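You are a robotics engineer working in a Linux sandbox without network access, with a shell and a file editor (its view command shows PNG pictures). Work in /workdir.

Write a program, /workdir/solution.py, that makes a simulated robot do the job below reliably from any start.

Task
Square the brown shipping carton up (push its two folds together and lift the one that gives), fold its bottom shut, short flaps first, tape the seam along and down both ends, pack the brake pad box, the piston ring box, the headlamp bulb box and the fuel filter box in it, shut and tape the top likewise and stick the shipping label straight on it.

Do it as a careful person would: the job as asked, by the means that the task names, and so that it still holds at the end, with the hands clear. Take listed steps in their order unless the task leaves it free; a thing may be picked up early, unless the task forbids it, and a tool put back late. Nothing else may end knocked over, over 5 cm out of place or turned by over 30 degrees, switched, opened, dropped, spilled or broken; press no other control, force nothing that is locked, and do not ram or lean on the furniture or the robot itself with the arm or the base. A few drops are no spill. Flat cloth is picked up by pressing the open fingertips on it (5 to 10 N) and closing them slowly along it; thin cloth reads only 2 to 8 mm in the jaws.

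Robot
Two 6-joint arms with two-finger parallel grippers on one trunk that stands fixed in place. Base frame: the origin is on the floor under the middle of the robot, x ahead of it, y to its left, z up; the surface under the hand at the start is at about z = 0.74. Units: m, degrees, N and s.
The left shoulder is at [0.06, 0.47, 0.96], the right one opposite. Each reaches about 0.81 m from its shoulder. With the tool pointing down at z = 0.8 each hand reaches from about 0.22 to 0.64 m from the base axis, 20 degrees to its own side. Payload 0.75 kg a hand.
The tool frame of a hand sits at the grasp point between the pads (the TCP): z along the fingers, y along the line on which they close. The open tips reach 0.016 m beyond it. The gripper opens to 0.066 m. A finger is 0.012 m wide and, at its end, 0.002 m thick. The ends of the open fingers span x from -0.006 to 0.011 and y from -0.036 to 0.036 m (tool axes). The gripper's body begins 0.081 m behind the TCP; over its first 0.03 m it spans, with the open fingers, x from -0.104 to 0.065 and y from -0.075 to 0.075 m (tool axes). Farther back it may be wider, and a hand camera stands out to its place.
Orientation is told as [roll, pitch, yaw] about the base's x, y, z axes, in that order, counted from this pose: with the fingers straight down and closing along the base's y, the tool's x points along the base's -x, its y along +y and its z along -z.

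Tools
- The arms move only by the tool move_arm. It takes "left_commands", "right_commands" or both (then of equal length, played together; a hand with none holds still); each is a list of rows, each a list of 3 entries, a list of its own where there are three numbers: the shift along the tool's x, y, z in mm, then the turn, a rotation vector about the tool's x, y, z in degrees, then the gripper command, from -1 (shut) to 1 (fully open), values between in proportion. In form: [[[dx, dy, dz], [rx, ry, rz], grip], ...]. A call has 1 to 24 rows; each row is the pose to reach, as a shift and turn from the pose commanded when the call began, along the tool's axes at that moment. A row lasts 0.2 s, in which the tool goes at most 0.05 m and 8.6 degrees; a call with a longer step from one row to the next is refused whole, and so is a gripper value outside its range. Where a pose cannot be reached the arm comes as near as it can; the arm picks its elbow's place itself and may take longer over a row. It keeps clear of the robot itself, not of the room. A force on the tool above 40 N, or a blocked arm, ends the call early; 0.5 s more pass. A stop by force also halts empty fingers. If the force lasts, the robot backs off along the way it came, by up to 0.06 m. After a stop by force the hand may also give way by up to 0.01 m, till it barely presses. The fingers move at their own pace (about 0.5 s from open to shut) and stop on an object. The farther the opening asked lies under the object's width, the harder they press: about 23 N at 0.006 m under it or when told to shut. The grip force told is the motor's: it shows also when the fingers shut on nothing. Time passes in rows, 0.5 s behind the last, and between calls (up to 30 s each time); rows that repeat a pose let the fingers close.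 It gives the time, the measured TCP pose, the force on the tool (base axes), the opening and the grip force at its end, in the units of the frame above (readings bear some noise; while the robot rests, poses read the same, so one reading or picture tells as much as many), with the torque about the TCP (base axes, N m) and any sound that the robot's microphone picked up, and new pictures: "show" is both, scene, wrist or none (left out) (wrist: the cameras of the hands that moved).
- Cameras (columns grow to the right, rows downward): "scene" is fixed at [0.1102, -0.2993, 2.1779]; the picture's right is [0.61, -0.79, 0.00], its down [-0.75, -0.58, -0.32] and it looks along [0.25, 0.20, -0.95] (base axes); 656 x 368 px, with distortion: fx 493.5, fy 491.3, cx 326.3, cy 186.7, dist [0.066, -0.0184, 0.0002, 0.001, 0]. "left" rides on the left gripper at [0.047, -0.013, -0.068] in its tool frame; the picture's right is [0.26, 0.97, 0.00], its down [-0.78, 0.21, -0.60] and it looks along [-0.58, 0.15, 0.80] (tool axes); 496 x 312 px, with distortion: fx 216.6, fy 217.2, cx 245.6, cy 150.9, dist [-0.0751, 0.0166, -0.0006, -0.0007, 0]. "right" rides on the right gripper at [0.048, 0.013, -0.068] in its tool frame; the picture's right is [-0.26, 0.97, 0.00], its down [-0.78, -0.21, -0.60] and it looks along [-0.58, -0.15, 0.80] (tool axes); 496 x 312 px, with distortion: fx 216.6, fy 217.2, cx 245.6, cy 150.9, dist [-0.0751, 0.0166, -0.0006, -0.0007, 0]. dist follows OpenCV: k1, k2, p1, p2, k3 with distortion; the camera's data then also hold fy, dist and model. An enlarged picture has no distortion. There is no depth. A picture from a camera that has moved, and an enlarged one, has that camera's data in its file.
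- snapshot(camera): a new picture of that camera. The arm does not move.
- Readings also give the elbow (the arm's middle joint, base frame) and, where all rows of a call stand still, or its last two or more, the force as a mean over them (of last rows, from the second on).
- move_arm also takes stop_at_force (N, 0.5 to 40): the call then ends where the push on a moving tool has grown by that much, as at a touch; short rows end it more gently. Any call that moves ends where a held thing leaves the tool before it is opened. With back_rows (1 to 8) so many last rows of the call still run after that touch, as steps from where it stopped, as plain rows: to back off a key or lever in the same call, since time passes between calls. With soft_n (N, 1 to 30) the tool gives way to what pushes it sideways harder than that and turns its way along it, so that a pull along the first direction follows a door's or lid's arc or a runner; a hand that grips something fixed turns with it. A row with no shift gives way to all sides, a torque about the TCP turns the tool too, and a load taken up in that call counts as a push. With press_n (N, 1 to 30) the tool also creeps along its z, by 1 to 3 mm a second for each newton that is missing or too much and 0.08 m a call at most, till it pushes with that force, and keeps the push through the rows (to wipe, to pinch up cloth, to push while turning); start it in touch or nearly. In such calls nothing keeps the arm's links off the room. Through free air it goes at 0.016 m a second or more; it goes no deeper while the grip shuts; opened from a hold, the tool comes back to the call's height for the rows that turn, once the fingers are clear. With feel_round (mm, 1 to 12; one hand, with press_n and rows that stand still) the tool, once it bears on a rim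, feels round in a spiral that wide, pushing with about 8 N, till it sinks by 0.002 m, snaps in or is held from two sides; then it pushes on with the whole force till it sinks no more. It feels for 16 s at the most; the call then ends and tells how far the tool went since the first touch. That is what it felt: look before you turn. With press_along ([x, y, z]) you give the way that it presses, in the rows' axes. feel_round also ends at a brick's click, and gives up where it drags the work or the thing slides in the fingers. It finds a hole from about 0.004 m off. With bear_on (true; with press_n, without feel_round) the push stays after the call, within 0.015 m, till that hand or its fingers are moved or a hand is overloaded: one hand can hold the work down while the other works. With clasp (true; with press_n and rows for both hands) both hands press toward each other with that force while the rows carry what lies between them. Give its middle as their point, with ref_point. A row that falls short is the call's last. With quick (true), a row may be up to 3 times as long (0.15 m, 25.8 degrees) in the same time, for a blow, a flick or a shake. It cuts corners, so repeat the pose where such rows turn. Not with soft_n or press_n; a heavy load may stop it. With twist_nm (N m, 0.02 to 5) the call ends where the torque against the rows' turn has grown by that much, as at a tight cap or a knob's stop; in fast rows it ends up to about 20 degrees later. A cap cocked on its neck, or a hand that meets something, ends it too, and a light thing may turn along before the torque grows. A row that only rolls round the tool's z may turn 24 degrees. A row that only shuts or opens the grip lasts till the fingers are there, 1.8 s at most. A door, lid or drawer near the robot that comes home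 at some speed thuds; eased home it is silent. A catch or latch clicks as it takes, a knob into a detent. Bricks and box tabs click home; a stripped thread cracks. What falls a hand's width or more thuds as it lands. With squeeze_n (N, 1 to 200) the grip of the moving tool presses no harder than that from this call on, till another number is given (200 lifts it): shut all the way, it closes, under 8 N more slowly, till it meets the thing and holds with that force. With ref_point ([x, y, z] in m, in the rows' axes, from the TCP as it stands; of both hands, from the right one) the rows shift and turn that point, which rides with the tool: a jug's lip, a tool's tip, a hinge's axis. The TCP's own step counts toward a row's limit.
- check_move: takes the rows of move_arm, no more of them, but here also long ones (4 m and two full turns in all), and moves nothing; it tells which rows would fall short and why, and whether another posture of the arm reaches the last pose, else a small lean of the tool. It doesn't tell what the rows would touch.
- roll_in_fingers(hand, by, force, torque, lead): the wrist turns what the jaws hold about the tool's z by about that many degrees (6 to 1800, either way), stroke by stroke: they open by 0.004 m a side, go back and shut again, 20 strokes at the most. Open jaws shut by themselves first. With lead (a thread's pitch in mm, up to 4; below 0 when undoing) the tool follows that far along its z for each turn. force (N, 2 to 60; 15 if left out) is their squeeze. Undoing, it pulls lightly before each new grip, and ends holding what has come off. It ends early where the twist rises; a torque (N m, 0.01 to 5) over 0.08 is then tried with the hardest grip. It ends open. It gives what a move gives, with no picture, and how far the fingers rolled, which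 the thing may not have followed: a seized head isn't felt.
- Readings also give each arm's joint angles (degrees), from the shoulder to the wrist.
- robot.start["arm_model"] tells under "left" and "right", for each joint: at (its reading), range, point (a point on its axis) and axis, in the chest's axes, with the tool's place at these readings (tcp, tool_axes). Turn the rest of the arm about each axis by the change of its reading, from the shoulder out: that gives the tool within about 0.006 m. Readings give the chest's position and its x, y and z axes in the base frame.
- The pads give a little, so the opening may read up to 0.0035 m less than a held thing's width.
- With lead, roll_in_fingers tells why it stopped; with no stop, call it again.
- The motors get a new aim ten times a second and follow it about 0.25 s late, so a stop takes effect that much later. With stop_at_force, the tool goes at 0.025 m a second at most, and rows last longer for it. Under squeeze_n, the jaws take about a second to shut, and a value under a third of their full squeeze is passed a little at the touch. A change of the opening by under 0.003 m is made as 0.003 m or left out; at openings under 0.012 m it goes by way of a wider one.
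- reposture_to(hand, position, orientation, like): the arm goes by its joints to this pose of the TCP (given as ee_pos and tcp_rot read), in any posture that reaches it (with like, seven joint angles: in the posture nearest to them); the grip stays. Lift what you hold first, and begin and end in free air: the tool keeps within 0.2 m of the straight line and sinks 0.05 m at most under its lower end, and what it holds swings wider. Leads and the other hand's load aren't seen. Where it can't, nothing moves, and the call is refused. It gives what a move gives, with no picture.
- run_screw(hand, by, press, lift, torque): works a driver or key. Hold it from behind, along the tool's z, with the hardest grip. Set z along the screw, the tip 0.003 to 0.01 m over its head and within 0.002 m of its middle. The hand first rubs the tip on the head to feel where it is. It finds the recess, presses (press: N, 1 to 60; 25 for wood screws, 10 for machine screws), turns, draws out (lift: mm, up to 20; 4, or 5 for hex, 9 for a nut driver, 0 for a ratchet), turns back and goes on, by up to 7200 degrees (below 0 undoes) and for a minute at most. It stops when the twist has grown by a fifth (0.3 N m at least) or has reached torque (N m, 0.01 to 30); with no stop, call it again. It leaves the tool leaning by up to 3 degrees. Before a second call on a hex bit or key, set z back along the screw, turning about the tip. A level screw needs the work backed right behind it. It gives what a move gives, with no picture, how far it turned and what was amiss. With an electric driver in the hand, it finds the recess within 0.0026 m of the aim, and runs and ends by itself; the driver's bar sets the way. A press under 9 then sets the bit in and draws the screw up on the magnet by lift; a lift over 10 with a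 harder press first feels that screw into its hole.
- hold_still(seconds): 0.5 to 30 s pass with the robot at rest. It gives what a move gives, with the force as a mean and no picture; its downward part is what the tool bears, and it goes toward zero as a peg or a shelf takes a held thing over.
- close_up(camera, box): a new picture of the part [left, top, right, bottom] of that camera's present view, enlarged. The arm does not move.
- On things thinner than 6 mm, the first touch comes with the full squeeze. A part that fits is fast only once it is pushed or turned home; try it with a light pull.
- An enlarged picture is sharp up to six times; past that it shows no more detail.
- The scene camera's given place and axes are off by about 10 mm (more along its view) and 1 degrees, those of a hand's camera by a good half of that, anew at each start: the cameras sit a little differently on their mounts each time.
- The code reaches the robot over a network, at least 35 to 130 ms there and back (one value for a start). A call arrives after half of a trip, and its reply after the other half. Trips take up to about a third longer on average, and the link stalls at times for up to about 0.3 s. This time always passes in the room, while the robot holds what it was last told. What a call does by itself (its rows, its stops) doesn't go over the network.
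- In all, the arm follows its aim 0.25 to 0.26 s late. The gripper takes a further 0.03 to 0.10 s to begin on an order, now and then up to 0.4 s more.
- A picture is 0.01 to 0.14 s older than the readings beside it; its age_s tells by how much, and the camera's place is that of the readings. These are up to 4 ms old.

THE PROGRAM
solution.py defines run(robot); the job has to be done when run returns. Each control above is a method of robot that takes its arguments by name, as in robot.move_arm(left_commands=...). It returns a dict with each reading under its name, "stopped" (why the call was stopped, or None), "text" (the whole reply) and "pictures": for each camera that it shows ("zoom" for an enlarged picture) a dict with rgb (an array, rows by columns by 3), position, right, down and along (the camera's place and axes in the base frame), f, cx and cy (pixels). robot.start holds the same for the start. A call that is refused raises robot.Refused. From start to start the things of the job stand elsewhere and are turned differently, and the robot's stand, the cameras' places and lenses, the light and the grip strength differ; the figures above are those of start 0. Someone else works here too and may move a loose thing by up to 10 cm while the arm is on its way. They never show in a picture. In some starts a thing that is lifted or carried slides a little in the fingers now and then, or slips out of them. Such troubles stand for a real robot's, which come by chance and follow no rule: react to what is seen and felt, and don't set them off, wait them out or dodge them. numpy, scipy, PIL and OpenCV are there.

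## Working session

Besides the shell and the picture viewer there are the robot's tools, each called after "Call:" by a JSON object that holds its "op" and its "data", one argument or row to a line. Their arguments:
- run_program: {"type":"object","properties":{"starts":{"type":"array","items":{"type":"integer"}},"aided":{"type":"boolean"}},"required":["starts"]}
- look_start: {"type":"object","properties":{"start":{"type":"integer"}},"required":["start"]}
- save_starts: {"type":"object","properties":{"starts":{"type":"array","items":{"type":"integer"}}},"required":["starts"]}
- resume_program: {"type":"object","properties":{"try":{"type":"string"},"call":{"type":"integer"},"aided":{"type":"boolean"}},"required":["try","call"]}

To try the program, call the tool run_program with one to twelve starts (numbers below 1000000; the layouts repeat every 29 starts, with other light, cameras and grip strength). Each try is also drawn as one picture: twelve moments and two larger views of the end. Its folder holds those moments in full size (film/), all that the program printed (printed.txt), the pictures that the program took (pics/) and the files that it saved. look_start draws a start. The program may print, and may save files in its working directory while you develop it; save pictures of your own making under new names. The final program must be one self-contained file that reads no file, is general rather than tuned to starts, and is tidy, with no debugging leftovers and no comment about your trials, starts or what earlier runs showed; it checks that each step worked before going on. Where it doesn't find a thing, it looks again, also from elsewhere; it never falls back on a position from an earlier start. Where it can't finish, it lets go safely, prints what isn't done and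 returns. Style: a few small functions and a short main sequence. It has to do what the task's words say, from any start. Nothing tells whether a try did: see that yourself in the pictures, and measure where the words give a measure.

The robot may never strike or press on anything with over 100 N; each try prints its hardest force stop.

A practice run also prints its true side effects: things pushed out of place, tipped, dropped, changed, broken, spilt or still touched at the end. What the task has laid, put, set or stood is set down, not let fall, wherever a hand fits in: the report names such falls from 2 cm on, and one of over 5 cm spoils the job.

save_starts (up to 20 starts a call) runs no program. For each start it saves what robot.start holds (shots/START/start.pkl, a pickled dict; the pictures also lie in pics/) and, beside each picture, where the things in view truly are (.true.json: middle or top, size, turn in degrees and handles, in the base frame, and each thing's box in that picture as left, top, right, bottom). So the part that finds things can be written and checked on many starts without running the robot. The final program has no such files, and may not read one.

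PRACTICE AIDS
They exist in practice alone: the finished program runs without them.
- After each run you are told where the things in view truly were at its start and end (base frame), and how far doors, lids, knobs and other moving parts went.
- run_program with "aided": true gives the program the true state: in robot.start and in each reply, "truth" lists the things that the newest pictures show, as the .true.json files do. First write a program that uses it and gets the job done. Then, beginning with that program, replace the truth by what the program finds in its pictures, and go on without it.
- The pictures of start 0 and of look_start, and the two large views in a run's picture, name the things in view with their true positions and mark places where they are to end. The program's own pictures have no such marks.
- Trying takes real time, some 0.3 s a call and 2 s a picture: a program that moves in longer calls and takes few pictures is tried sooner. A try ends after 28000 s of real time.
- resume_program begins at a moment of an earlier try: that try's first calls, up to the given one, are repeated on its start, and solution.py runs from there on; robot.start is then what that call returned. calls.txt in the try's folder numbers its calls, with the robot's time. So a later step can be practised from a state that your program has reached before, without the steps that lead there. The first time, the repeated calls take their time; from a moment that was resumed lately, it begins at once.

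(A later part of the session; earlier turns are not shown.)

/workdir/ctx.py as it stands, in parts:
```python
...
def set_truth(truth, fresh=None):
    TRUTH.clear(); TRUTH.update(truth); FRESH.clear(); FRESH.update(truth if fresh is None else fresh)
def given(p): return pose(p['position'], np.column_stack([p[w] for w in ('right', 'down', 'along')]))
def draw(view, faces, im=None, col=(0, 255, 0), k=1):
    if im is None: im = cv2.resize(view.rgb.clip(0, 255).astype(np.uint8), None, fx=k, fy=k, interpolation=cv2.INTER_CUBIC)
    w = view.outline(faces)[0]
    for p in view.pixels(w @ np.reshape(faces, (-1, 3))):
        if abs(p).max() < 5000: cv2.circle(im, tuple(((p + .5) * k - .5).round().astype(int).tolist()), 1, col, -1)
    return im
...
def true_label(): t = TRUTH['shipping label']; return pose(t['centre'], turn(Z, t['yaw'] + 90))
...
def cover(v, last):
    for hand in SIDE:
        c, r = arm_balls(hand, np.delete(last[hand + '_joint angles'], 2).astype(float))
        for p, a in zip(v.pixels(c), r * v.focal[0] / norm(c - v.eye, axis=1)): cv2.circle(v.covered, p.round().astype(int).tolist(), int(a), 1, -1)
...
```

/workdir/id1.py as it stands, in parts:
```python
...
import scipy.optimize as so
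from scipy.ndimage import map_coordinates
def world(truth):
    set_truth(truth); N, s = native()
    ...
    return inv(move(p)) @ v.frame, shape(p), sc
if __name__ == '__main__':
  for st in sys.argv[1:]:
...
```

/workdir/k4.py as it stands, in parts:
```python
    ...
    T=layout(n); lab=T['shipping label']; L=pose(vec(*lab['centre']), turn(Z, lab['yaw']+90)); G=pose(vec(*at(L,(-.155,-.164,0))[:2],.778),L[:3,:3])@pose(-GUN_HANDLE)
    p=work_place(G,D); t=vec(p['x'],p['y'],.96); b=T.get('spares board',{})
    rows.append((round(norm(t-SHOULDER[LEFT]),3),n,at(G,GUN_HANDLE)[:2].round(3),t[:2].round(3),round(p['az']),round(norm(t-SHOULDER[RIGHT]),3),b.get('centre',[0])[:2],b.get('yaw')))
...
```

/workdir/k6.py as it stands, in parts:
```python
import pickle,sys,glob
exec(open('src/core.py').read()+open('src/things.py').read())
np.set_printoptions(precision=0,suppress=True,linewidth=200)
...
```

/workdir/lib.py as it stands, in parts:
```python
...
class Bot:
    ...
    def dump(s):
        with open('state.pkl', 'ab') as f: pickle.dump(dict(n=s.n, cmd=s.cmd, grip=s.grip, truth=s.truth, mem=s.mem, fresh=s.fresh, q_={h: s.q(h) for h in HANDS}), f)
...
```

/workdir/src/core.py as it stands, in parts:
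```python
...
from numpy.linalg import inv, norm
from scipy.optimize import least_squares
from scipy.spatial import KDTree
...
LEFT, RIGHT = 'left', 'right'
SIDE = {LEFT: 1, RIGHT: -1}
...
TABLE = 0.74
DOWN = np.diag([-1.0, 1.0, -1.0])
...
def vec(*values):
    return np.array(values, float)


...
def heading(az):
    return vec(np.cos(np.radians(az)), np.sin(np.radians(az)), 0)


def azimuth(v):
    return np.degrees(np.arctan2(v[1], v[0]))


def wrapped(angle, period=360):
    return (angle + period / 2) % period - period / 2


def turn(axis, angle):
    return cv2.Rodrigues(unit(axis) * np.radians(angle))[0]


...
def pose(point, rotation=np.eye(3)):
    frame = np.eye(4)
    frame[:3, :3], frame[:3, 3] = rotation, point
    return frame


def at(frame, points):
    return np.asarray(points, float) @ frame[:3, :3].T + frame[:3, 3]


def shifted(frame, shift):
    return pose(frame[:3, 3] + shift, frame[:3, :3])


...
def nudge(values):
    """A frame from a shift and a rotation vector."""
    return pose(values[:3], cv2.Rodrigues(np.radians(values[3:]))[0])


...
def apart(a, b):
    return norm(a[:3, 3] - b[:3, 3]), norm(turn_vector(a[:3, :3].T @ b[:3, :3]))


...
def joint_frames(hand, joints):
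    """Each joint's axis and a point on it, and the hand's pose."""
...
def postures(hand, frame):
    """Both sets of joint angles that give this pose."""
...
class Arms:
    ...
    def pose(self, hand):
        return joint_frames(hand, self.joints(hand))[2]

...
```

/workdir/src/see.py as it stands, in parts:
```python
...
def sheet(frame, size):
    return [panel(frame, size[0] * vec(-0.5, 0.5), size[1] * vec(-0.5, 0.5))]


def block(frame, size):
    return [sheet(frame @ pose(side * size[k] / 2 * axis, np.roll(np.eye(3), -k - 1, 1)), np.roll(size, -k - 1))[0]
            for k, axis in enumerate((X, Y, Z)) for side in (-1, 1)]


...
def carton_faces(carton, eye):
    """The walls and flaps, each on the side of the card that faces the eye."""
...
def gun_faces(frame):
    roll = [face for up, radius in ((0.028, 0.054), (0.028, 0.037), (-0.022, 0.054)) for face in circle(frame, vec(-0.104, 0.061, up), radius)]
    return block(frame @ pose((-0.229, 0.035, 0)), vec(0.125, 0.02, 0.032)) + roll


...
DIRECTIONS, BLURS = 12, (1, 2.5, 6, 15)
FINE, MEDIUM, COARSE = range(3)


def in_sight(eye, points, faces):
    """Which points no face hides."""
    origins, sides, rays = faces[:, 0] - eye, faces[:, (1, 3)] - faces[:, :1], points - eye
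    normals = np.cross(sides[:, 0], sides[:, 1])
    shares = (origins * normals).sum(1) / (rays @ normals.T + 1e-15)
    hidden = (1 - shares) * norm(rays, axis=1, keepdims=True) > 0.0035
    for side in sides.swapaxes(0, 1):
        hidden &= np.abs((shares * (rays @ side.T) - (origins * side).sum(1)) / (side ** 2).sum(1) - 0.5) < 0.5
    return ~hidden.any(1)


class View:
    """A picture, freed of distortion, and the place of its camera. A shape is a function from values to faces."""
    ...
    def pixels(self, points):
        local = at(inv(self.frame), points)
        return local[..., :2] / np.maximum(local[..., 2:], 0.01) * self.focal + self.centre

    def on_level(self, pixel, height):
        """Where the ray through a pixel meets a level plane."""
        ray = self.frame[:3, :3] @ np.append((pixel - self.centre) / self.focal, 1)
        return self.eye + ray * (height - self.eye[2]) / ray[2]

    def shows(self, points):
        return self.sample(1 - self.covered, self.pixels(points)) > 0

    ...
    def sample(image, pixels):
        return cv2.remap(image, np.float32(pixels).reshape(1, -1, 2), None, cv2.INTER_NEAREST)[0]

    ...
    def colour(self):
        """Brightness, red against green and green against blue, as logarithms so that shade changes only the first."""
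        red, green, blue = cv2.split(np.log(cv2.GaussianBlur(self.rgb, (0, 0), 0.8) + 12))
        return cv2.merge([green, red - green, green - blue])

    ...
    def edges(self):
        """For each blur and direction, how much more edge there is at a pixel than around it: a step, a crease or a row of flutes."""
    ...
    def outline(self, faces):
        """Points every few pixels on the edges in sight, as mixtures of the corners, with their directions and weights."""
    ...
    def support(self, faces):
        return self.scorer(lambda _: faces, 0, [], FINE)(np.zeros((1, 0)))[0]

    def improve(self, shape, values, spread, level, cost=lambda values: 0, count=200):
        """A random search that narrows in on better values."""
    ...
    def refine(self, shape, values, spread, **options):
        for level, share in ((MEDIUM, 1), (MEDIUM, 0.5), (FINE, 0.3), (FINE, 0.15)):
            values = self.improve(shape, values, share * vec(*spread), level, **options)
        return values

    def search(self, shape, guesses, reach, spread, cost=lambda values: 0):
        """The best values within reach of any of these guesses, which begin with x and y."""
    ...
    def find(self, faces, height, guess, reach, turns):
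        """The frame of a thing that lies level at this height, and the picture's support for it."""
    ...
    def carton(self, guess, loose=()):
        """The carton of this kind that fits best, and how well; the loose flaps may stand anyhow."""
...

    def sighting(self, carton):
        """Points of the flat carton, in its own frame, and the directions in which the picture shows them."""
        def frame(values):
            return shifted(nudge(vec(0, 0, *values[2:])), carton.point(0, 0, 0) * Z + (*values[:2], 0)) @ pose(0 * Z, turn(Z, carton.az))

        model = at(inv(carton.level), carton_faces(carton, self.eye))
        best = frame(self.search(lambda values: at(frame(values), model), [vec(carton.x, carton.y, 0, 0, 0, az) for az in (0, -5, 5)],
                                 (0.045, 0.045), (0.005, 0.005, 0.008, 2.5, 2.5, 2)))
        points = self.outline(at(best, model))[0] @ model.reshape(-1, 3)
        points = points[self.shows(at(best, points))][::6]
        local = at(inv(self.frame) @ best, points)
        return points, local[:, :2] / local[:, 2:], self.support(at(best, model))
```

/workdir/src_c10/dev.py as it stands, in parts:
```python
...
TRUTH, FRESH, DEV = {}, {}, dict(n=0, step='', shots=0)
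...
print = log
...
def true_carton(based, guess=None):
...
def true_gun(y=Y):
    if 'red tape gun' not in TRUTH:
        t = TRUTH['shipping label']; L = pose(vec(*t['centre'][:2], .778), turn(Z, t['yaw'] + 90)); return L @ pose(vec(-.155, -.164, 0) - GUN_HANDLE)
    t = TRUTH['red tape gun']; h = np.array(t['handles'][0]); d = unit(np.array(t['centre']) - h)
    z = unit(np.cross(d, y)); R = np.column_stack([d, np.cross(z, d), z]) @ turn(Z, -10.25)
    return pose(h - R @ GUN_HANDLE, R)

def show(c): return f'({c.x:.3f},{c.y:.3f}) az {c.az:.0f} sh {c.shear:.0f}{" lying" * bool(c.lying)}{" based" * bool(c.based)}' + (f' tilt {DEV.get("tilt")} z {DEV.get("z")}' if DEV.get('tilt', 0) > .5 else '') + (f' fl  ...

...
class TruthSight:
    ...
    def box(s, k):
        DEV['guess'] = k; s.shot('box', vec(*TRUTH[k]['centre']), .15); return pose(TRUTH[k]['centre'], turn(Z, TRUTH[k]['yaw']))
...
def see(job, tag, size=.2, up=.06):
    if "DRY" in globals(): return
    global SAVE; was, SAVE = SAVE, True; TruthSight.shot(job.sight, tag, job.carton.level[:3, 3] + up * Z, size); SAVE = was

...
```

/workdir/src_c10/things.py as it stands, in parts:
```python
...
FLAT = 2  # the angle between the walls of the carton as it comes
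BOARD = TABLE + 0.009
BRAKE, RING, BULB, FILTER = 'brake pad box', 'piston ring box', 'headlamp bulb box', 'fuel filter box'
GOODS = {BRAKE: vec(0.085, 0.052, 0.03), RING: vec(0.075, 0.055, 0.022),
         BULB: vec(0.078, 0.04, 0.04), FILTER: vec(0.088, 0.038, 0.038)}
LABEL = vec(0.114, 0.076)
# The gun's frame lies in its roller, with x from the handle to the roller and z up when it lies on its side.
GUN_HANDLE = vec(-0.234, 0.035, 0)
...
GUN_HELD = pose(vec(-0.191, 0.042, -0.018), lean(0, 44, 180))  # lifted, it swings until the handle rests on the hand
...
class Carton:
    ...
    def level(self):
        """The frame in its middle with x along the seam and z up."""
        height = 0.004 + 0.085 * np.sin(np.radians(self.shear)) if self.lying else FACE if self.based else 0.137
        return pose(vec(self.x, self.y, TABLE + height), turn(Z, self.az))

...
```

View /workdir/v/a.png

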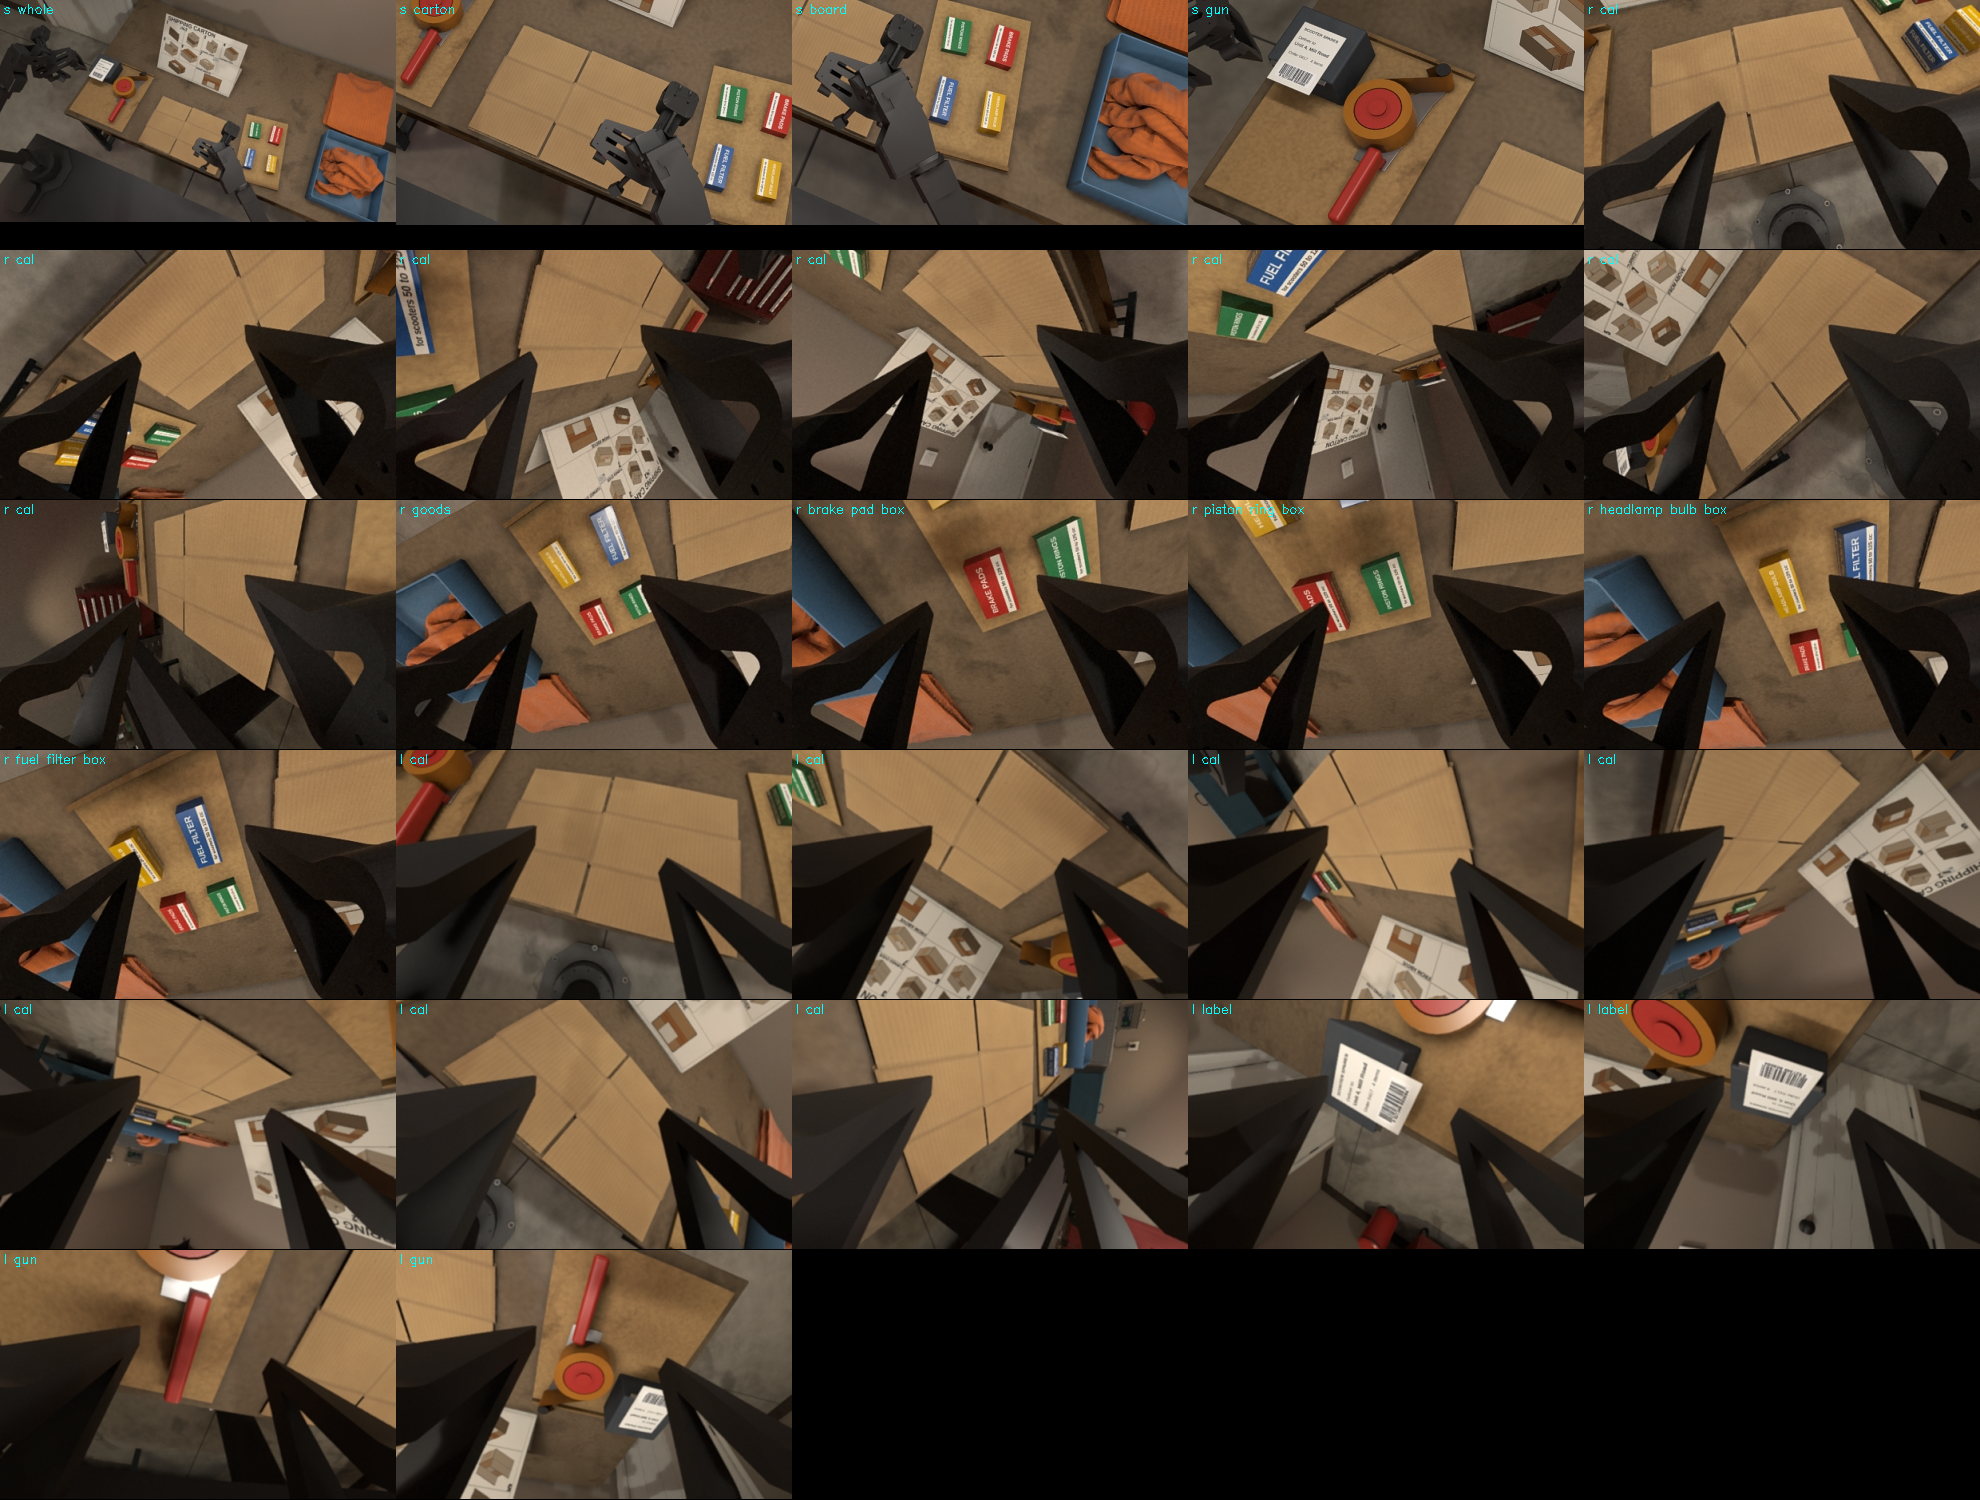

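```bash
cd /workdir && python3 - <<'EOF'
p='src/see.py'; s=open(p).read()
s=s[:s.index('    def sighting(')]
s+='''    def patches(self, mask, height):
        """The middles of the patches in a mask, taken to lie at this height, with their areas and long axes."""
        mask = cv2.morphologyEx(np.uint8(mask) * (1 - self.covered), cv2.MORPH_OPEN, np.ones((3, 3)))
        for contour in cv2.findContours(mask, cv2.RETR_EXTERNAL, cv2.CHAIN_APPROX_SIMPLE)[0]:
            middle, size, az = cv2.minAreaRect(np.float32([self.on_level(pixel, height)[:2] for pixel in contour[:, 0]]))
            yield vec(*middle, az + 90 * (size[1] > size[0])), vec(max(size), min(size))

    def sighting(self, carton):
        """The flat carton's frame as this picture has it, free in all six ways."""
        def frame(values):
            return shifted(nudge(vec(0, 0, *values[2:])) @ pose(0 * Z, turn(Z, carton.az)), vec(*values[:2], carton.level[2, 3]))

        model = at(inv(carton.level), carton_faces(carton, self.eye))
        return frame(self.search(lambda values: at(frame(values), model), [vec(carton.x, carton.y, 0, 0, 0, az) for az in (0, -5, 5)],
                                 (0.045, 0.045), (0.005, 0.005, 0.008, 2.5, 2.5, 2)))

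    def snapped(self, faces):
        """Points on the edges in sight, the nearest spots on edges of the picture, and the normals there."""
        mix, directions, _ = self.outline(faces)
        points, normals = mix @ np.reshape(faces, (-1, 3)), heading(directions * 180 / DIRECTIONS)[:, :2]
        spots = self.pixels(points)[:, None] + np.linspace(-4, 4, 33)[:, None] * normals[:, None]
        strength = map_coordinates(self.edges[FINE], [directions[:, None] + 0 * spots[..., 0], spots[..., 1] + 1, spots[..., 0] + 1], order=1)
        clear = strength.max(1) > 0.1
        return points[clear], spots[clear, strength[clear].argmax(1)], normals[clear]
'''
open(p,'w').write(s)
p='src/core.py'; s=open(p).read()
s=s.replace("from scipy.optimize","from scipy.ndimage import map_coordinates\nfrom scipy.optimize")
s=s.replace("    return vec(np.cos(np.radians(az)), np.sin(np.radians(az)), 0)","    return np.transpose([np.cos(np.radians(az)), np.sin(np.radians(az)), 0 * az])")
open(p,'w').write(s)
EOF
cat > t3.py <<'EOF'
exec(open('ctx.py').read())
def fingers(v):
    g = v.rgb.max(2); m = cv2.morphologyEx((g < .33 * np.percentile(g, 95)).astype(np.uint8), cv2.MORPH_OPEN, np.ones((7, 7))); m[:len(m) // 4] = 0
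    v.covered = cv2.dilate(m, np.ones((9, 9)))
SD = vec(.005, .005, .005, .5, .5, .5, 1.3, .8, .8, 2.5, 1.5, 2.5)
def load(st):
    D = pickle.load(open(f'runs/131_start{st}/data.pkl', 'rb')); set_truth(D[-1]['truth']); c = replace(true_carton(False), shear=FLAT)
    M = {'scene': given(D[0]['pic'])}
    for d in D:
        d['view'] = v = View(d['pic'], given(d['pic']))
        if d['hand'] == 'scene': cover(v, d['last'])
        else: fingers(v); M.setdefault(d['hand'], inv(joint_frames(d['hand'], d['q'])[2]) @ v.frame)
    return D, c, M
def camera(d, p, M):
    k = ('left', 'right', 'scene').index(d['hand']); e = p[12 * k:12 * k + 12] * SD * (1 + (k == 2))
    if k == 2: return M['scene'] @ nudge(e[:6]) @ inv(M['scene']) @ given(d['pic'])
    return joint_frames(d['hand'], d['q'] + e[6:])[2] @ M[d['hand']] @ nudge(e[:6])
def moved(c, p): return replace(c, x=c.x + .03 * p[36], y=c.y + .03 * p[37], az=c.az + 3 * p[38])
def bundle(V, c, M, p, sigma, prior=True):
    def res(p):
        out, L = [p], moved(c, p).level
        for d in V:
            v = d['view']; v.frame = camera(d, p, M); P, spots, normals = d['obs']
            out.append(((v.pixels(at(L, P)) - spots) * normals).sum(1) / sigma / (2 if d['hand'] == 'scene' else 1))
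        if prior:
            for k, h in enumerate(SIDE):
                f = pose((.4, .25 * SIDE[h], .85), DOWN); out.append((joint_frames(h, postures(h, f)[0] + p[12 * k + 6:12 * k + 12] * SD[6:])[2] - f)[:3, 3] / .004)
        return np.concatenate([out[0], *[r / (1 + (r * sigma / 1.0) ** 2) ** .25 for r in out[1:1 + len(V)]], *out[1 + len(V):]])
    p = least_squares(res, p).x; res(p)
    for d in V: d['view'].eye = d['view'].frame[:3, 3]
    return p
def calibrate(D, c, M, rounds=2, prior=True):
    V = [d for d in D if d['tag'] in ('cal', 'carton')]; c = V[0]['view'].carton(c)[0]
    for d in V:
        v = d['view']; F = v.sighting(c); P, spots, normals = v.snapped(at(F @ inv(c.level), carton_faces(c, v.eye))); d['obs'] = at(inv(F), P), spots, normals
    p = bundle(V, c, M, np.zeros(39), 3, prior)
    for _ in range(rounds):
        for d in V:
            v = d['view']; e = moved(c, p); P, spots, normals = v.snapped(carton_faces(e, v.eye)); d['obs'] = at(inv(e.level), P), spots, normals
        p = bundle(V, c, M, p, 3, prior)
    for d in D: d['view'].frame = camera(d, p, M); d['view'].eye = d['view'].frame[:3, 3]
    return moved(c, p), p, V
if __name__ == '__main__':
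  for st in sys.argv[1:]:
    D, t, M = load(st); t0 = time.time(); c, p, V = calibrate(D, t, M, int(os.environ.get('RO', 2)), int(os.environ.get('PR', 1)))
    print(st, f'{time.time() - t0:.0f}s carton err {1000 * (c.x - t.x):.1f} {1000 * (c.y - t.y):.1f} {c.az - t.az:.1f}', 'L', (p[:12] * SD * np.r_[[1000] * 3, [1] * 9]).round(1), 'R', (p[12:24] * SD * np.r_[[1000] * 3, [1] * 9]).round(1))
    print('   med px', *[f"{np.median(abs(((d['view'].pixels(at(c.level, d['obs'][0])) - d['obs'][1]) * d['obs'][2]).sum(1))):.1f}/{len(d['obs'][0])}" for d in V])
    out = []
    for d in D:
        v = d['view']
        for k in GOODS:
            if d['tag'] in (k, 'board'):
                g = TRUTH[k]; F, m = v.find(lambda f: block(f, GOODS[k]), BOARD + GOODS[k][2] / 2, vec(*g['centre'][:2], g['yaw']), (.02, .02), (0,)); out.append(f"{d['hand'][0]}{k[0]} {((F[:3, 3] - g['centre']) * 1000).round().astype(int)[:2]} {wrapped(azimuth(F[:3, 0]) - g['yaw']):.0f} m{m:.0f}")
        if d['tag'] == 'label' or d['tag'] == 'gun' and d['hand'] == 'scene':
            T = true_label(); F, m = v.find(lambda f: sheet(f, LABEL), .824, vec(*T[:2, 3], azimuth(T[:3, 0])), (.02, .02), (0,)); out.append(f"{d['hand'][0]}L {((F - T)[:2, 3] * 1000).round().astype(int)} {azimuth(F[:3, 0]) - azimuth(T[:3, 0]):.0f} m{m:.0f}")
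        if d['tag'] == 'gun':
            T = true_gun(); F, m = v.find(gun_faces, .778, vec(*T[:2, 3], azimuth(T[:3, 0])), (.02, .02), (0,)); out.append(f"{d['hand'][0]}G {((at(F, GUN_HANDLE) - at(T, GUN_HANDLE))[:2] * 1000).round().astype(int)} {azimuth(F[:3, 0]) - azimuth(T[:3, 0]):.0f} m{m:.0f}")
    print('  ', ' | '.join(out).replace('[ ', '[').replace('  ', ' '))
    pickle.dump(dict(p=p, frames=[d['view'].frame for d in D]), open(f'v/cal{st}.pkl', 'wb'))
EOF
export OMP_NUM_THREADS=1 OPENBLAS_NUM_THREADS=1; python3 t3.py 5 13 28 > v/o1.txt & python3 t3.py 37 52 60; wait; cat v/o1.txt
```

```text
37 29s carton err 2.7 4.0 0.1 L [-4.8 -3.8 11.2  0.1 -0.  -0.  -0.7 -0.4  0.4  0.6  0.2  0.8] R [ 3.2  0.5 -7.7 -0.   0.   0.2  0.1 -0.3  0.1  1.2 -1.6  4.5]
   med px 0.5/164 0.5/125 0.5/99 0.5/102 0.5/81 0.5/95 0.5/117 0.7/116 0.5/130 0.6/109 1.0/117 0.5/88 1.0/100 0.7/127 0.7/104
   sb [4 1] -1 m9 | sp [3 2] 0 m9 | sh [4 -2] -0 m8 | sf [4 0] -0 m5 | sL [1 5] 0 m19 | sG [1 5] -0 m37 | rb [6 6] -0 m11 | rp [4 6] -0 m11 | rh [5 5] 1 m10 | rf [5 5] -0 m10 | lL [-3 4] 0 m11 | lL [-2 4] 0 m7 | lG [-1 4] 0 m13 | lG [-1 3] 0 m19
52 25s carton err 1.9 -2.2 -0.6 L [ 1.1  0.8  1.4 -0.4 -0.1 -0.1  1.2 -0.5  0.6 -1.  -2.6 -0.3] R [ 4.2 -2.2 -3.4  0.3 -0.4 -0.3 -0.2 -0.2  0.1 -1.6  1.6  0.3]
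   med px 0.5/209 0.5/114 0.3/98 0.5/120 0.5/74 0.5/93 0.7/115 0.5/112 0.5/110 0.5/97 0.7/115 0.5/112 1.0/104
   sb [1 -3] -0 m9 | sp [0 -2] -1 m6 | sh [1 -4] -1 m10 | sf [0 -2] -0 m11 | sL [4 -4] -1 m18 | sG [2 -1] -1 m33 | rb [-2 -3] -1 m11 | rp [-3 -4] -2 m8 | rh [-2 -6] -2 m9 | rf [-3 -6] -1 m10 | lL [7 -6] -0 m12 | lL [7 -7] -0 m10 | lG [5 -4] -0 m15 | lG [4 -4] -0 m15
60 31s carton err -2.4 -3.1 -0.9 L [-4.1  2.6 -0.9  0.2  0.1  0.1  2.7  0.1 -0.2 -5.5 -1.7  0.2] R [-2.1  5.6 10.5 -0.5 -0.1  0.2 -1.4 -0.1 -0.1  2.2  2.4  4. ]
   med px 0.5/206 0.5/134 0.5/85 0.6/93 0.4/90 0.6/114 0.5/129 0.5/106 0.7/91 0.5/106 0.8/68 1.1/96 0.4/116 0.5/93
   sb [-6 -4] -1 m9 | sp [-4 -4] -2 m8 | sh [-5 -5] -2 m6 | sf [-4 -4] -2 m9 | sL [3 -4] -0 m23 | sG [1 -2] -1 m34 | rb [-6 -3] -1 m11 | rp [-5 -4] -2 m10 | rh [-7 -1] -2 m10 | rf [-5 -1] -1 m12 | lL [7 -3] -1 m12 | lL [5 -3] -0 m10 | lG [3 0] -1 m15 | lG [2 -1] -1 m14
5 25s carton err 2.8 3.3 -0.2 L [ 1.9 -3.8  7.1 -0.2  0.6  0.3  1.  -0.1  0.2 -3.8 -0.7  2.7] R [ 4.5 -4.5 -8.  -0.  -0.  -0.1  0.2 -0.3  0.4  0.5 -1.9  0.2]
   med px 0.5/186 0.5/128 0.3/97 0.5/113 0.7/80 0.8/98 0.7/122 0.7/128 0.5/129 0.7/121 1.0/123 0.5/100 0.7/121 0.5/123 0.5/120
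   sb [3 4] 1 m13 | sp [3 4] -0 m11 | sh [0 3] 2 m10 | sf [3 4] -0 m10 | sL [2 4] -0 m14 | sG [0 2] -1 m34 | rb [6 3] -0 m12 | rp [6 3] -0 m9 | rh [6 2] 1 m10 | rf [5 3] -1 m8 | lL [1 4] -0 m15 | lL [1 4] -0 m12 | lG [3 3] -0 m18 | lG [1 4] 0 m17
13 22s carton err -3.5 0.8 -0.1 L [ 0.3  0.3  2.5  0.5  0.   0.1  0.2 -0.4  0.3 -1.3  1.5 -1.4] R [ 2.9 -2.5 -4.3 -0.1  0.4  0.2  0.3  0.  -0.2 -0.4  1.1 -0.1]
   med px 0.5/181 0.5/124 0.4/104 0.5/104 0.5/124 0.5/117 0.5/122 0.5/100 0.5/122 0.3/85 0.8/115 0.5/115 0.7/114
   sb [-4 2] -1 m5 | sp [17 3] -0 m6 | sh [-7 1] -2 m5 | sf [-5 1] 0 m9 | sL [-2 -1] -1 m20 | sG [-3 1] -1 m29 | rb [-1 1] -0 m12 | rp [-2 0] -0 m9 | rh [-2 1] 0 m8 | rf [-2 1] -1 m11 | lL [-4 3] -0 m12 | lL [-3 2] 2 m10 | lG [-5 1] 1 m15 | lG [-5 1] 0 m16
28 28s carton err -5.1 2.4 -0.0 L [ 5.   1.4  6.2 -0.1  0.1  0.   0.9 -0.5  0.8 -3.3  1.2  0.8] R [  4.4  -7.3 -11.9  -0.   -0.   -0.1   1.2   0.2  -0.3  -2.8   1.3  -1.2]
   med px 0.5/186 1.0/108 0.6/117 0.5/79 0.5/85 0.8/132 0.5/104 0.5/122 0.5/84 0.8/112 1.2/94 0.8/97 0.5/108 0.8/107
   sb [-5 4] 1 m5 | sp [-6 5] 0 m8 | sh [-8 6] 1 m7 | sf [-7 4] -0 m9 | sL [-4 0] 0 m15 | sG [-5 1] -0 m30 | rb [-3 1] -1 m9 | rp [-4 2] -0 m7 | rh [-6 1] -0 m8 | rf [-3 2] 0 m8 | lL [-8 4] -0 m13 | lL [-10  3] 1 m7 | lG [-12  3] 0 m14
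```

```bash
cd /workdir && cat > t4.py <<'EOF'
exec(open('t3.py').read().split('if __name__')[0])
ims, labs = [], []
for st in (5, 13, 28, 37, 52, 60):
    D, t, M = load(st); p = pickle.load(open(f'v/cal{st}.pkl', 'rb'))['p']
    for k, h in enumerate(SIDE):
        d = [d for d in D if d['hand'] == h][0]; v = d['view']; im = cv2.resize((255 * (v.rgb / 255) ** .6).astype(np.uint8), None, fx=2, fy=2, interpolation=cv2.INTER_CUBIC)
        for m, col in ((M[h], (255, 0, 0)), (M[h] @ nudge(p[12 * k:12 * k + 6] * SD[:6]), (0, 255, 0))):
            v.frame = m
            for s in (-1, 1):
                px = ((v.pixels([(-.006, s * .033, 0), (.006, s * .033, 0), (.006, s * .035, 0)]) + .5) * 2).astype(np.int32); cv2.polylines(im, [px], False, col, 1)
        ims.append(im[140:380, 260:760]); labs.append(f'{st} {h}')
montage(ims, 4, 'v/a.png', (500, 240), labs)
EOF
python3 t4.py
```

```text
(no output)
```

View /workdir/v/a.png

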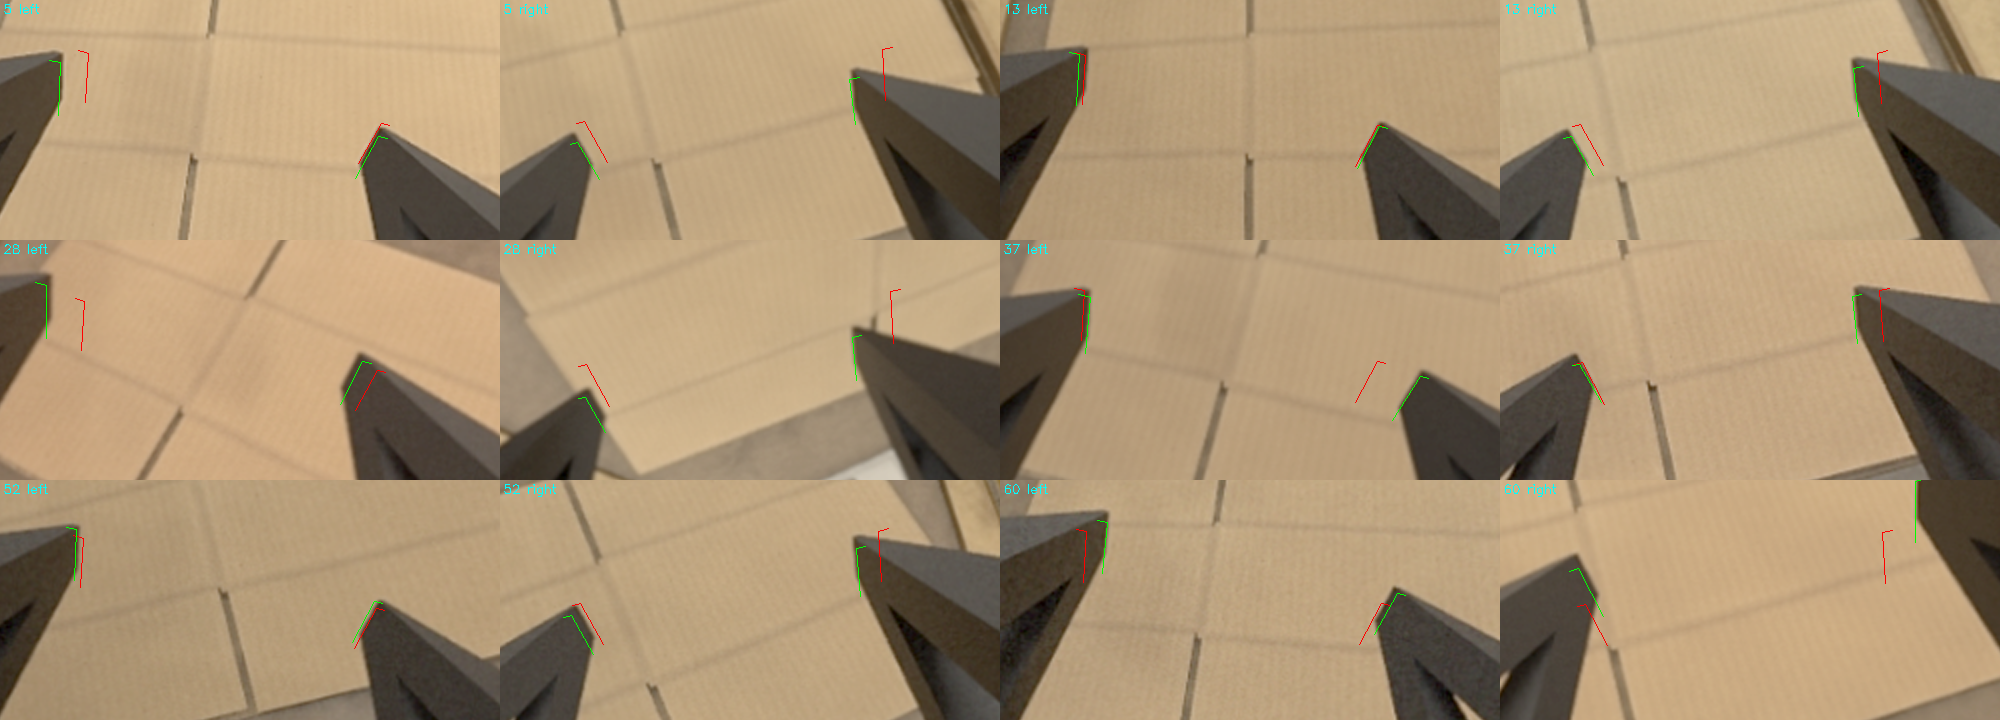

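```bash
cd /workdir && cat > t5.py <<'EOF'
exec(open('t3.py').read().split('if __name__')[0])
for st in (5, 13, 28, 37, 52, 60):
    D, t, M = load(st); C = pickle.load(open(f'v/cal{st}.pkl', 'rb'))
    if st == 5: print('zoom vs whole', apart(given(D[0]['pic']), given(D[2]['pic'])), {k: v for k, v in D[2]['pic'].items() if k != 'rgb'})
    out = []
    def hs(v, P):
        P = P[v.shows(P)]
        if len(P) < 5: return '-'
        c = v.sample(v.colour, v.pixels(P)); s = np.hypot(c[:, 1], c[:, 2]); c = np.median(c[s >= np.median(s)], 0); return f'{np.degrees(np.arctan2(c[2], c[1])):.0f}/{np.hypot(c[1], c[2]):.2f}'
    grid = np.array(list(product(np.linspace(-.4, .4, 9), np.linspace(-.35, .35, 9), [.5])))
    for tag in ('board', 'goods', 'near'):
        row = []
        for k in GOODS:
            for d, F in zip(D, C['frames']):
                if d['tag'] == (k if tag == 'near' else tag):
                    v = d['view']; v.frame = F; v.eye = F[:3, 3]; g = TRUTH[k]; row.append(hs(v, at(pose(g['centre'], turn(Z, g['yaw'])), grid * GOODS[k]))); last = v
        if tag != 'near' and row: row.append('card ' + hs(last, at(t.level, grid * (.3, .2, 0) + (-.05, 0, 0))))
        out.append(tag[0] + ': ' + ' '.join(row))
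    print(st, ' | '.join(out))
EOF
python3 t5.py
```

```text
zoom vs whole (np.float64(0.0), np.float64(1.4120154290295961e-14)) {'position': array([ 0.167, -0.784,  1.496]), 'right': array([ 0.937, -0.35 ,  0.   ]), 'down': array([-0.256, -0.683, -0.684]), 'along': array([ 0.24 ,  0.641, -0.729]), 'f': 712.7, 'cx': 201.0, 'cy': 59.0, 'age_s': 0.041}
5 b: 8/0.69 145/0.79 80/1.31 -140/0.66 card 62/0.42 | g: 11/0.97 143/0.87 73/0.79 -138/0.52 card 61/0.46 | n: 13/0.44 130/0.54 75/1.14 -127/0.29
13 b: 8/0.86 145/0.77 75/0.58 -133/0.34 card 60/0.42 | g: 9/0.84 145/0.80 76/0.67 -136/0.41 card 61/0.41 | n: 11/0.33 134/0.50 72/0.81 -124/0.14
28 b: 1/0.57 153/0.76 85/1.06 -138/0.52 card 71/0.29 | g: 11/0.47 138/0.55 71/0.45 -132/0.29 card 60/0.44 | n: 10/0.94 140/0.69 78/1.18 -135/0.49
37 b: 8/1.09 146/0.78 76/1.01 -126/0.39 card 57/0.41 | g: 11/1.16 145/0.85 74/1.00 -117/0.15 card 57/0.44 | n: 11/1.17 145/0.82 79/1.51 -132/0.48
52 b: 9/0.69 139/0.63 79/1.32 -136/0.58 card 56/0.46 | g: 10/0.46 133/0.37 81/1.47 -137/0.48 card 59/0.45 | n: 10/1.04 140/0.74 82/1.85 -139/0.63
60 b: 11/1.01 137/0.64 69/0.62 -108/0.09 card 57/0.47 | g: 17/0.85 138/0.72 69/0.61 -115/0.10 card 57/0.48 | n: 12/1.10 139/0.75 75/1.13 -128/0.35
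```

```bash
cd /workdir && python3 - <<'EOF'
p='src/things.py'; s=open(p).read()
s=s.replace('''BOARD = TABLE + 0.009
''','''BOARD, SPARES_BOARD = TABLE + 0.009, vec(0.34, 0.21)
''')
s=s.replace('''LABEL = vec(0.114, 0.076)
''','''LABEL, FEEDER, GUN_LEVEL = vec(0.114, 0.076), TABLE + 0.084, TABLE + 0.038
''')
open(p,'w').write(s)
p='src/see.py'; s=open(p).read()
s=s.replace('''FINE, MEDIUM, COARSE = range(3)
''','''FINE, MEDIUM, COARSE = range(3)
HUES = {BRAKE: (8, 16, 0.25), RING: (140, 30, 0.25), BULB: (81, 13, 0.58), FILTER: (-130, 35, 0.1)}  # middle, half width, least depth
''')
s=s.replace('''    def sighting(self, carton):''','''    def box(self, name, floor):
        """The frame of a box that stands at this level, and how well its edges and its colour show."""
        def merit(frame, support):
            top = at(frame, size * list(product(np.linspace(-0.4, 0.4, 7), np.linspace(-0.4, 0.4, 7), [0.5])))
            return support * min(1, 2.5 * self.sample(mask, self.pixels(top)).mean())

        (hue, width, least), size, tint = HUES[name], GOODS[name], self.colour[..., 1] + 1j * self.colour[..., 2]
        mask = np.uint8((np.abs(wrapped(np.angle(tint, deg=True) - hue)) < width) & (np.abs(tint) > least))
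        fits = [self.find(lambda frame: block(frame, size), floor + size[2] / 2, guess, (0.025, 0.025), (0, -12, 12, 90))
                for guess, length in self.patches(mask, floor + size[2]) if 0.3 < length / size[0] < 2]
        return max(((frame, merit(frame, support)) for frame, support in fits), key=second, default=(None, 0))

    def sighting(self, carton):''')
s=s.replace('''        """The middles of the patches in a mask, taken to lie at this height, with their areas and long axes."""
        mask = cv2.morphologyEx(np.uint8(mask) * (1 - self.covered), cv2.MORPH_OPEN, np.ones((3, 3)))''','''        """The place and length of each patch in a mask, taken to lie at this height."""
        mask = cv2.morphologyEx(mask * (1 - self.covered), cv2.MORPH_OPEN, np.ones((3, 3)))''')
s=s.replace("vec(max(size), min(size))","max(size)")
s=s.replace('''def in_sight(''','''def second(pair):
    return pair[1]


def camera_frame(picture):
    return pose(picture['position'], np.column_stack([picture[axis] for axis in ('right', 'down', 'along')]))


def in_sight(''')
open(p,'w').write(s)
EOF
cat > t6.py <<'EOF'
exec(open('t3.py').read().split('if __name__')[0])
for st in sys.argv[1:]:
    D, t, M = load(st); C = pickle.load(open(f'v/cal{st}.pkl', 'rb')); out = {k: [] for k in GOODS}; t0 = time.time(); n = 0
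    for d, F in zip(D, C['frames']):
        v = d['view']; v.frame = F; v.eye = F[:3, 3]
        if d['tag'] == 'board':
            F, m = v.find(lambda f: sheet(f, SPARES_BOARD), BOARD, vec(.48, -.38, 0), (.14, .16), range(0, 180, 8)); g = TRUTH.get('spares board')
            print(st, 'board', g and (((F[:3, 3] - g['centre']) * 1000).round()[:2], round(wrapped(azimuth(F[:3, 0]) - g['yaw'] - 90, 180))), f'm{m:.0f}')
        if d['hand'] != 'right': continue
        for k in GOODS:
            F, m = v.box(k, BOARD); g = TRUTH[k]; n += 1
            if F is None: out[k].append('NONE' if d['tag'] in ('goods', k) else '.'); continue
            e = norm(F[:3, 3] - g['centre']) * 1000; a = wrapped(azimuth(F[:3, 0]) - g['yaw'], 180)
            out[k].append(('G' if d['tag'] == 'goods' else 'N' if d['tag'] == k else '') + f'{m:.0f}' + (f'!({e:.0f},{a:.0f})' if e > 12 or abs(a) > 4 else ''))
    for k in GOODS: print('  ', k[:5], *out[k])
print((time.time() - t0) / n)
EOF
export OMP_NUM_THREADS=1 OPENBLAS_NUM_THREADS=1; python3 t6.py 5 13 28 > v/o1.txt & python3 t6.py 37 52 60; wait; cat v/o1.txt
```

```text
37 board (array([5., 1.]), 0) m20
   brake . 3!(5,-6) 2!(777,86) 0!(763,74) 1!(609,-12) 1!(862,20) 2!(839,-6) G5 N11 8 7 5
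   pisto . 4 . 3 9 . . G4 7 N11 0!(56,2) 4
   headl 1!(32,-53) 3!(27,90) . . . . . G5 . 2 N10 5
   fuel  8 . 0!(45,-0) . 6 . . G7 2!(347,-6) 0!(377,-74) 7 N10
52 board (array([-0., -2.]), 0) m29
   brake . 5 1!(501,-83) 2!(680,-16) 0!(536,4) 2 2 G7 N11 8 . .
   pisto . 3!(38,-9) . . . . . G6 5 N8 0!(64,88) .
   headl 5 1!(15,-40) 10 . 10 . . G4 5 1!(48,84) N9 10
   fuel  3 0!(26,67) . . . . . G3 4 5 6 N10
60 board (array([-6., -4.]), -1) m25
   brake 0!(33,85) 4 0!(642,47) 2!(549,-80) . 1!(746,-88) G5 N11 6 7 5
   pisto 3 4 . 10 . . G5 3 N10 3 4
   headl 4 2 . . . . G4 . 1!(16,87) N10 5
   fuel  . 0!(396,46) . 1!(34,-2) . 4!(23,-0) G3 1!(450,-43) . 2 N12
0.3947545506737449
5 board (array([2., 4.]), 0) m24
   brake . . 4!(864,-77) . 0!(488,-79) 1!(893,-35) 1!(852,-71) G4!(25,2) N12 8 8 6
   pisto 0!(41,-54) . . . . . . G4 5 N9 0!(52,-4) 4
   headl 2 4 . . . . . G4 5 0!(76,-1) N10 6
   fuel  5 . 3!(30,-89) . 6 . . G3 3 . 7 N8
13 board (array([-6.,  2.]), 0) m30
   brake 2!(10,-5) . 2!(792,8) 1!(811,87) 1!(958,71) G4 N12 9 7 .
   pisto 4 1!(41,4) . . . G4 5 N9 2 .
   headl 6 . 0!(31,89) . . G4 5 0!(79,-1) N8 8
   fuel  4 1 . . . G2!(46,87) 3 . 7 N11
28 board (array([-7.,  4.]), 0) m26
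   brake 2!(22,6) 1!(752,77) . 0!(1030,-37) 2!(720,-22) . G5 N9 7 . .
   pisto 2!(35,-3) . . . . . G4 4 N7 1 .
   headl 2!(22,-57) 4!(36,1) . 8 . . NONE 4 2 N8 7
   fuel  1!(282,-62) . . . . . G4 4 4 6 N8
0.383574903011322
```

```bash
cd /workdir && ls runs/*/*held.pkl | cut -d/ -f2 | sort | uniq -c | tr '\n' ' '; cat > t7.py <<'EOF'
exec(open('ctx.py').read())
F = pickle.load(open('v/fix.pkl', 'rb')); ims, labs = [], []
files = sorted(glob.glob('runs/12[2-9]_start*/*held.pkl'))[-16:]
for f in files:
    d = pickle.load(open(f, 'rb')); s = int(f.split('/')[1].split('start')[1]); set_truth(d['truth'], d['fresh'])
    v = View(d['zoom'], F[s] @ given(d['zoom'])); cover(v, d['last'])
    H = joint_frames(LEFT, np.delete(d['last']['left_joint angles'], 2).astype(float))[2]; T = true_gun(-H[:3, 1]); model = np.array(gun_faces(np.eye(4)))
    sd = vec(.008, .004, .006, 2.5, 4, 2.5)
    def frame(p): return H @ nudge(p) @ inv(GUN_HELD)
    shape = lambda p: at(frame(p), model); cost = lambda p: ((p / sd) ** 2).sum(-1) * .15
    t0 = time.time(); p = v.refine(shape, v.improve(shape, 0 * sd, sd, COARSE, cost), sd * .6, cost=cost); G = frame(p)
    e = lambda G: (T[:3, :3].T @ (G - T)[:3, 3] * 1000).round().astype(int)
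    print(f[5:20], 'red tape gun' in FRESH, 'prior', e(frame(0 * sd)), 'fit', e(G), f'm{v.support(shape(p)):.0f}/{v.support(at(T, model)):.0f}', (p * (1000, 1000, 1000, 1, 1, 1)).round().astype(int))
    ims.append(draw(v, at(T, model), draw(v, shape(p)), (0, 200, 255))[:, 110:540]); labs.append(f[5:20])
montage(ims[-12:], 4, 'v/a.png', (430, 373), labs[-12:])
EOF
python3 t7.py
```

```text
      1 115_start0       1 115_start15       1 122_start15       2 123_start15       4 126_start15       4 129_start15       4 129_start3 122_start15/018 True prior [  7   9 -52] fit [ 12   7 -21] m8/-13 [2 3 0 2 9 1]
123_start15/020 True prior [ 6 10  6] fit [  8 -10   7] m14/-1 [ 2  3  5 -3  1  4]
123_start15/024 True prior [-3  9  0] fit [ -4 -10   0] m11/-2 [-3  3  9 -1  4  5]
126_start15/019 True prior [ 0 11 10] fit [  6 -12  -9] m13/-5 [ 4  2  7 -2 -4  7]
126_start15/023 True prior [-14  10   6] fit [-6 15 23] m5/4 [10 -1  3 -8  1 -8]
126_start15/026 True prior [-5 21 21] fit [  5 -13  -6] m14/-9 [ 6  3 11 -5 -7  9]
126_start15/029 True prior [ 0 20 25] fit [ 4 15  5] m8/-1 [-9  5 12 -1 -2  0]
129_start15/019 True prior [ 0 11  7] fit [  4 -14  -3] m13/2 [ 6  1  5 -2 -2  8]
129_start15/021 True prior [-5  9  5] fit [ -5 -19  -1] m14/-3 [ 3  0  7 -4  0  8]
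129_start15/023 True prior [ 1 19 13] fit [ 4 -7 -9] m16/-4 [ 4 -1  4 -4 -6  7]
129_start15/025 True prior [ 7 20 15] fit [14 -5  1] m12/-6 [ 8  5  3 -3 -5  5]
129_start3/0167 True prior [ 15 -13  -3] fit [  5 -28   0] m8/-2 [-2  4 -8 -1  0  3]
129_start3/0185 True prior [ 25 -22   0] fit [ 9 -4 -1] m9/1 [-11  -4 -17   5  -1  -1]
129_start3/0204 True prior [12 -2 -4] fit [ 7 -3 -4] m6/-3 [-1  0 -6  1 -1  1]
129_start3/0225 True prior [ 0  8 -9] fit [  4  14 -15] m3/0 [2 2 2 6 0 2]
```

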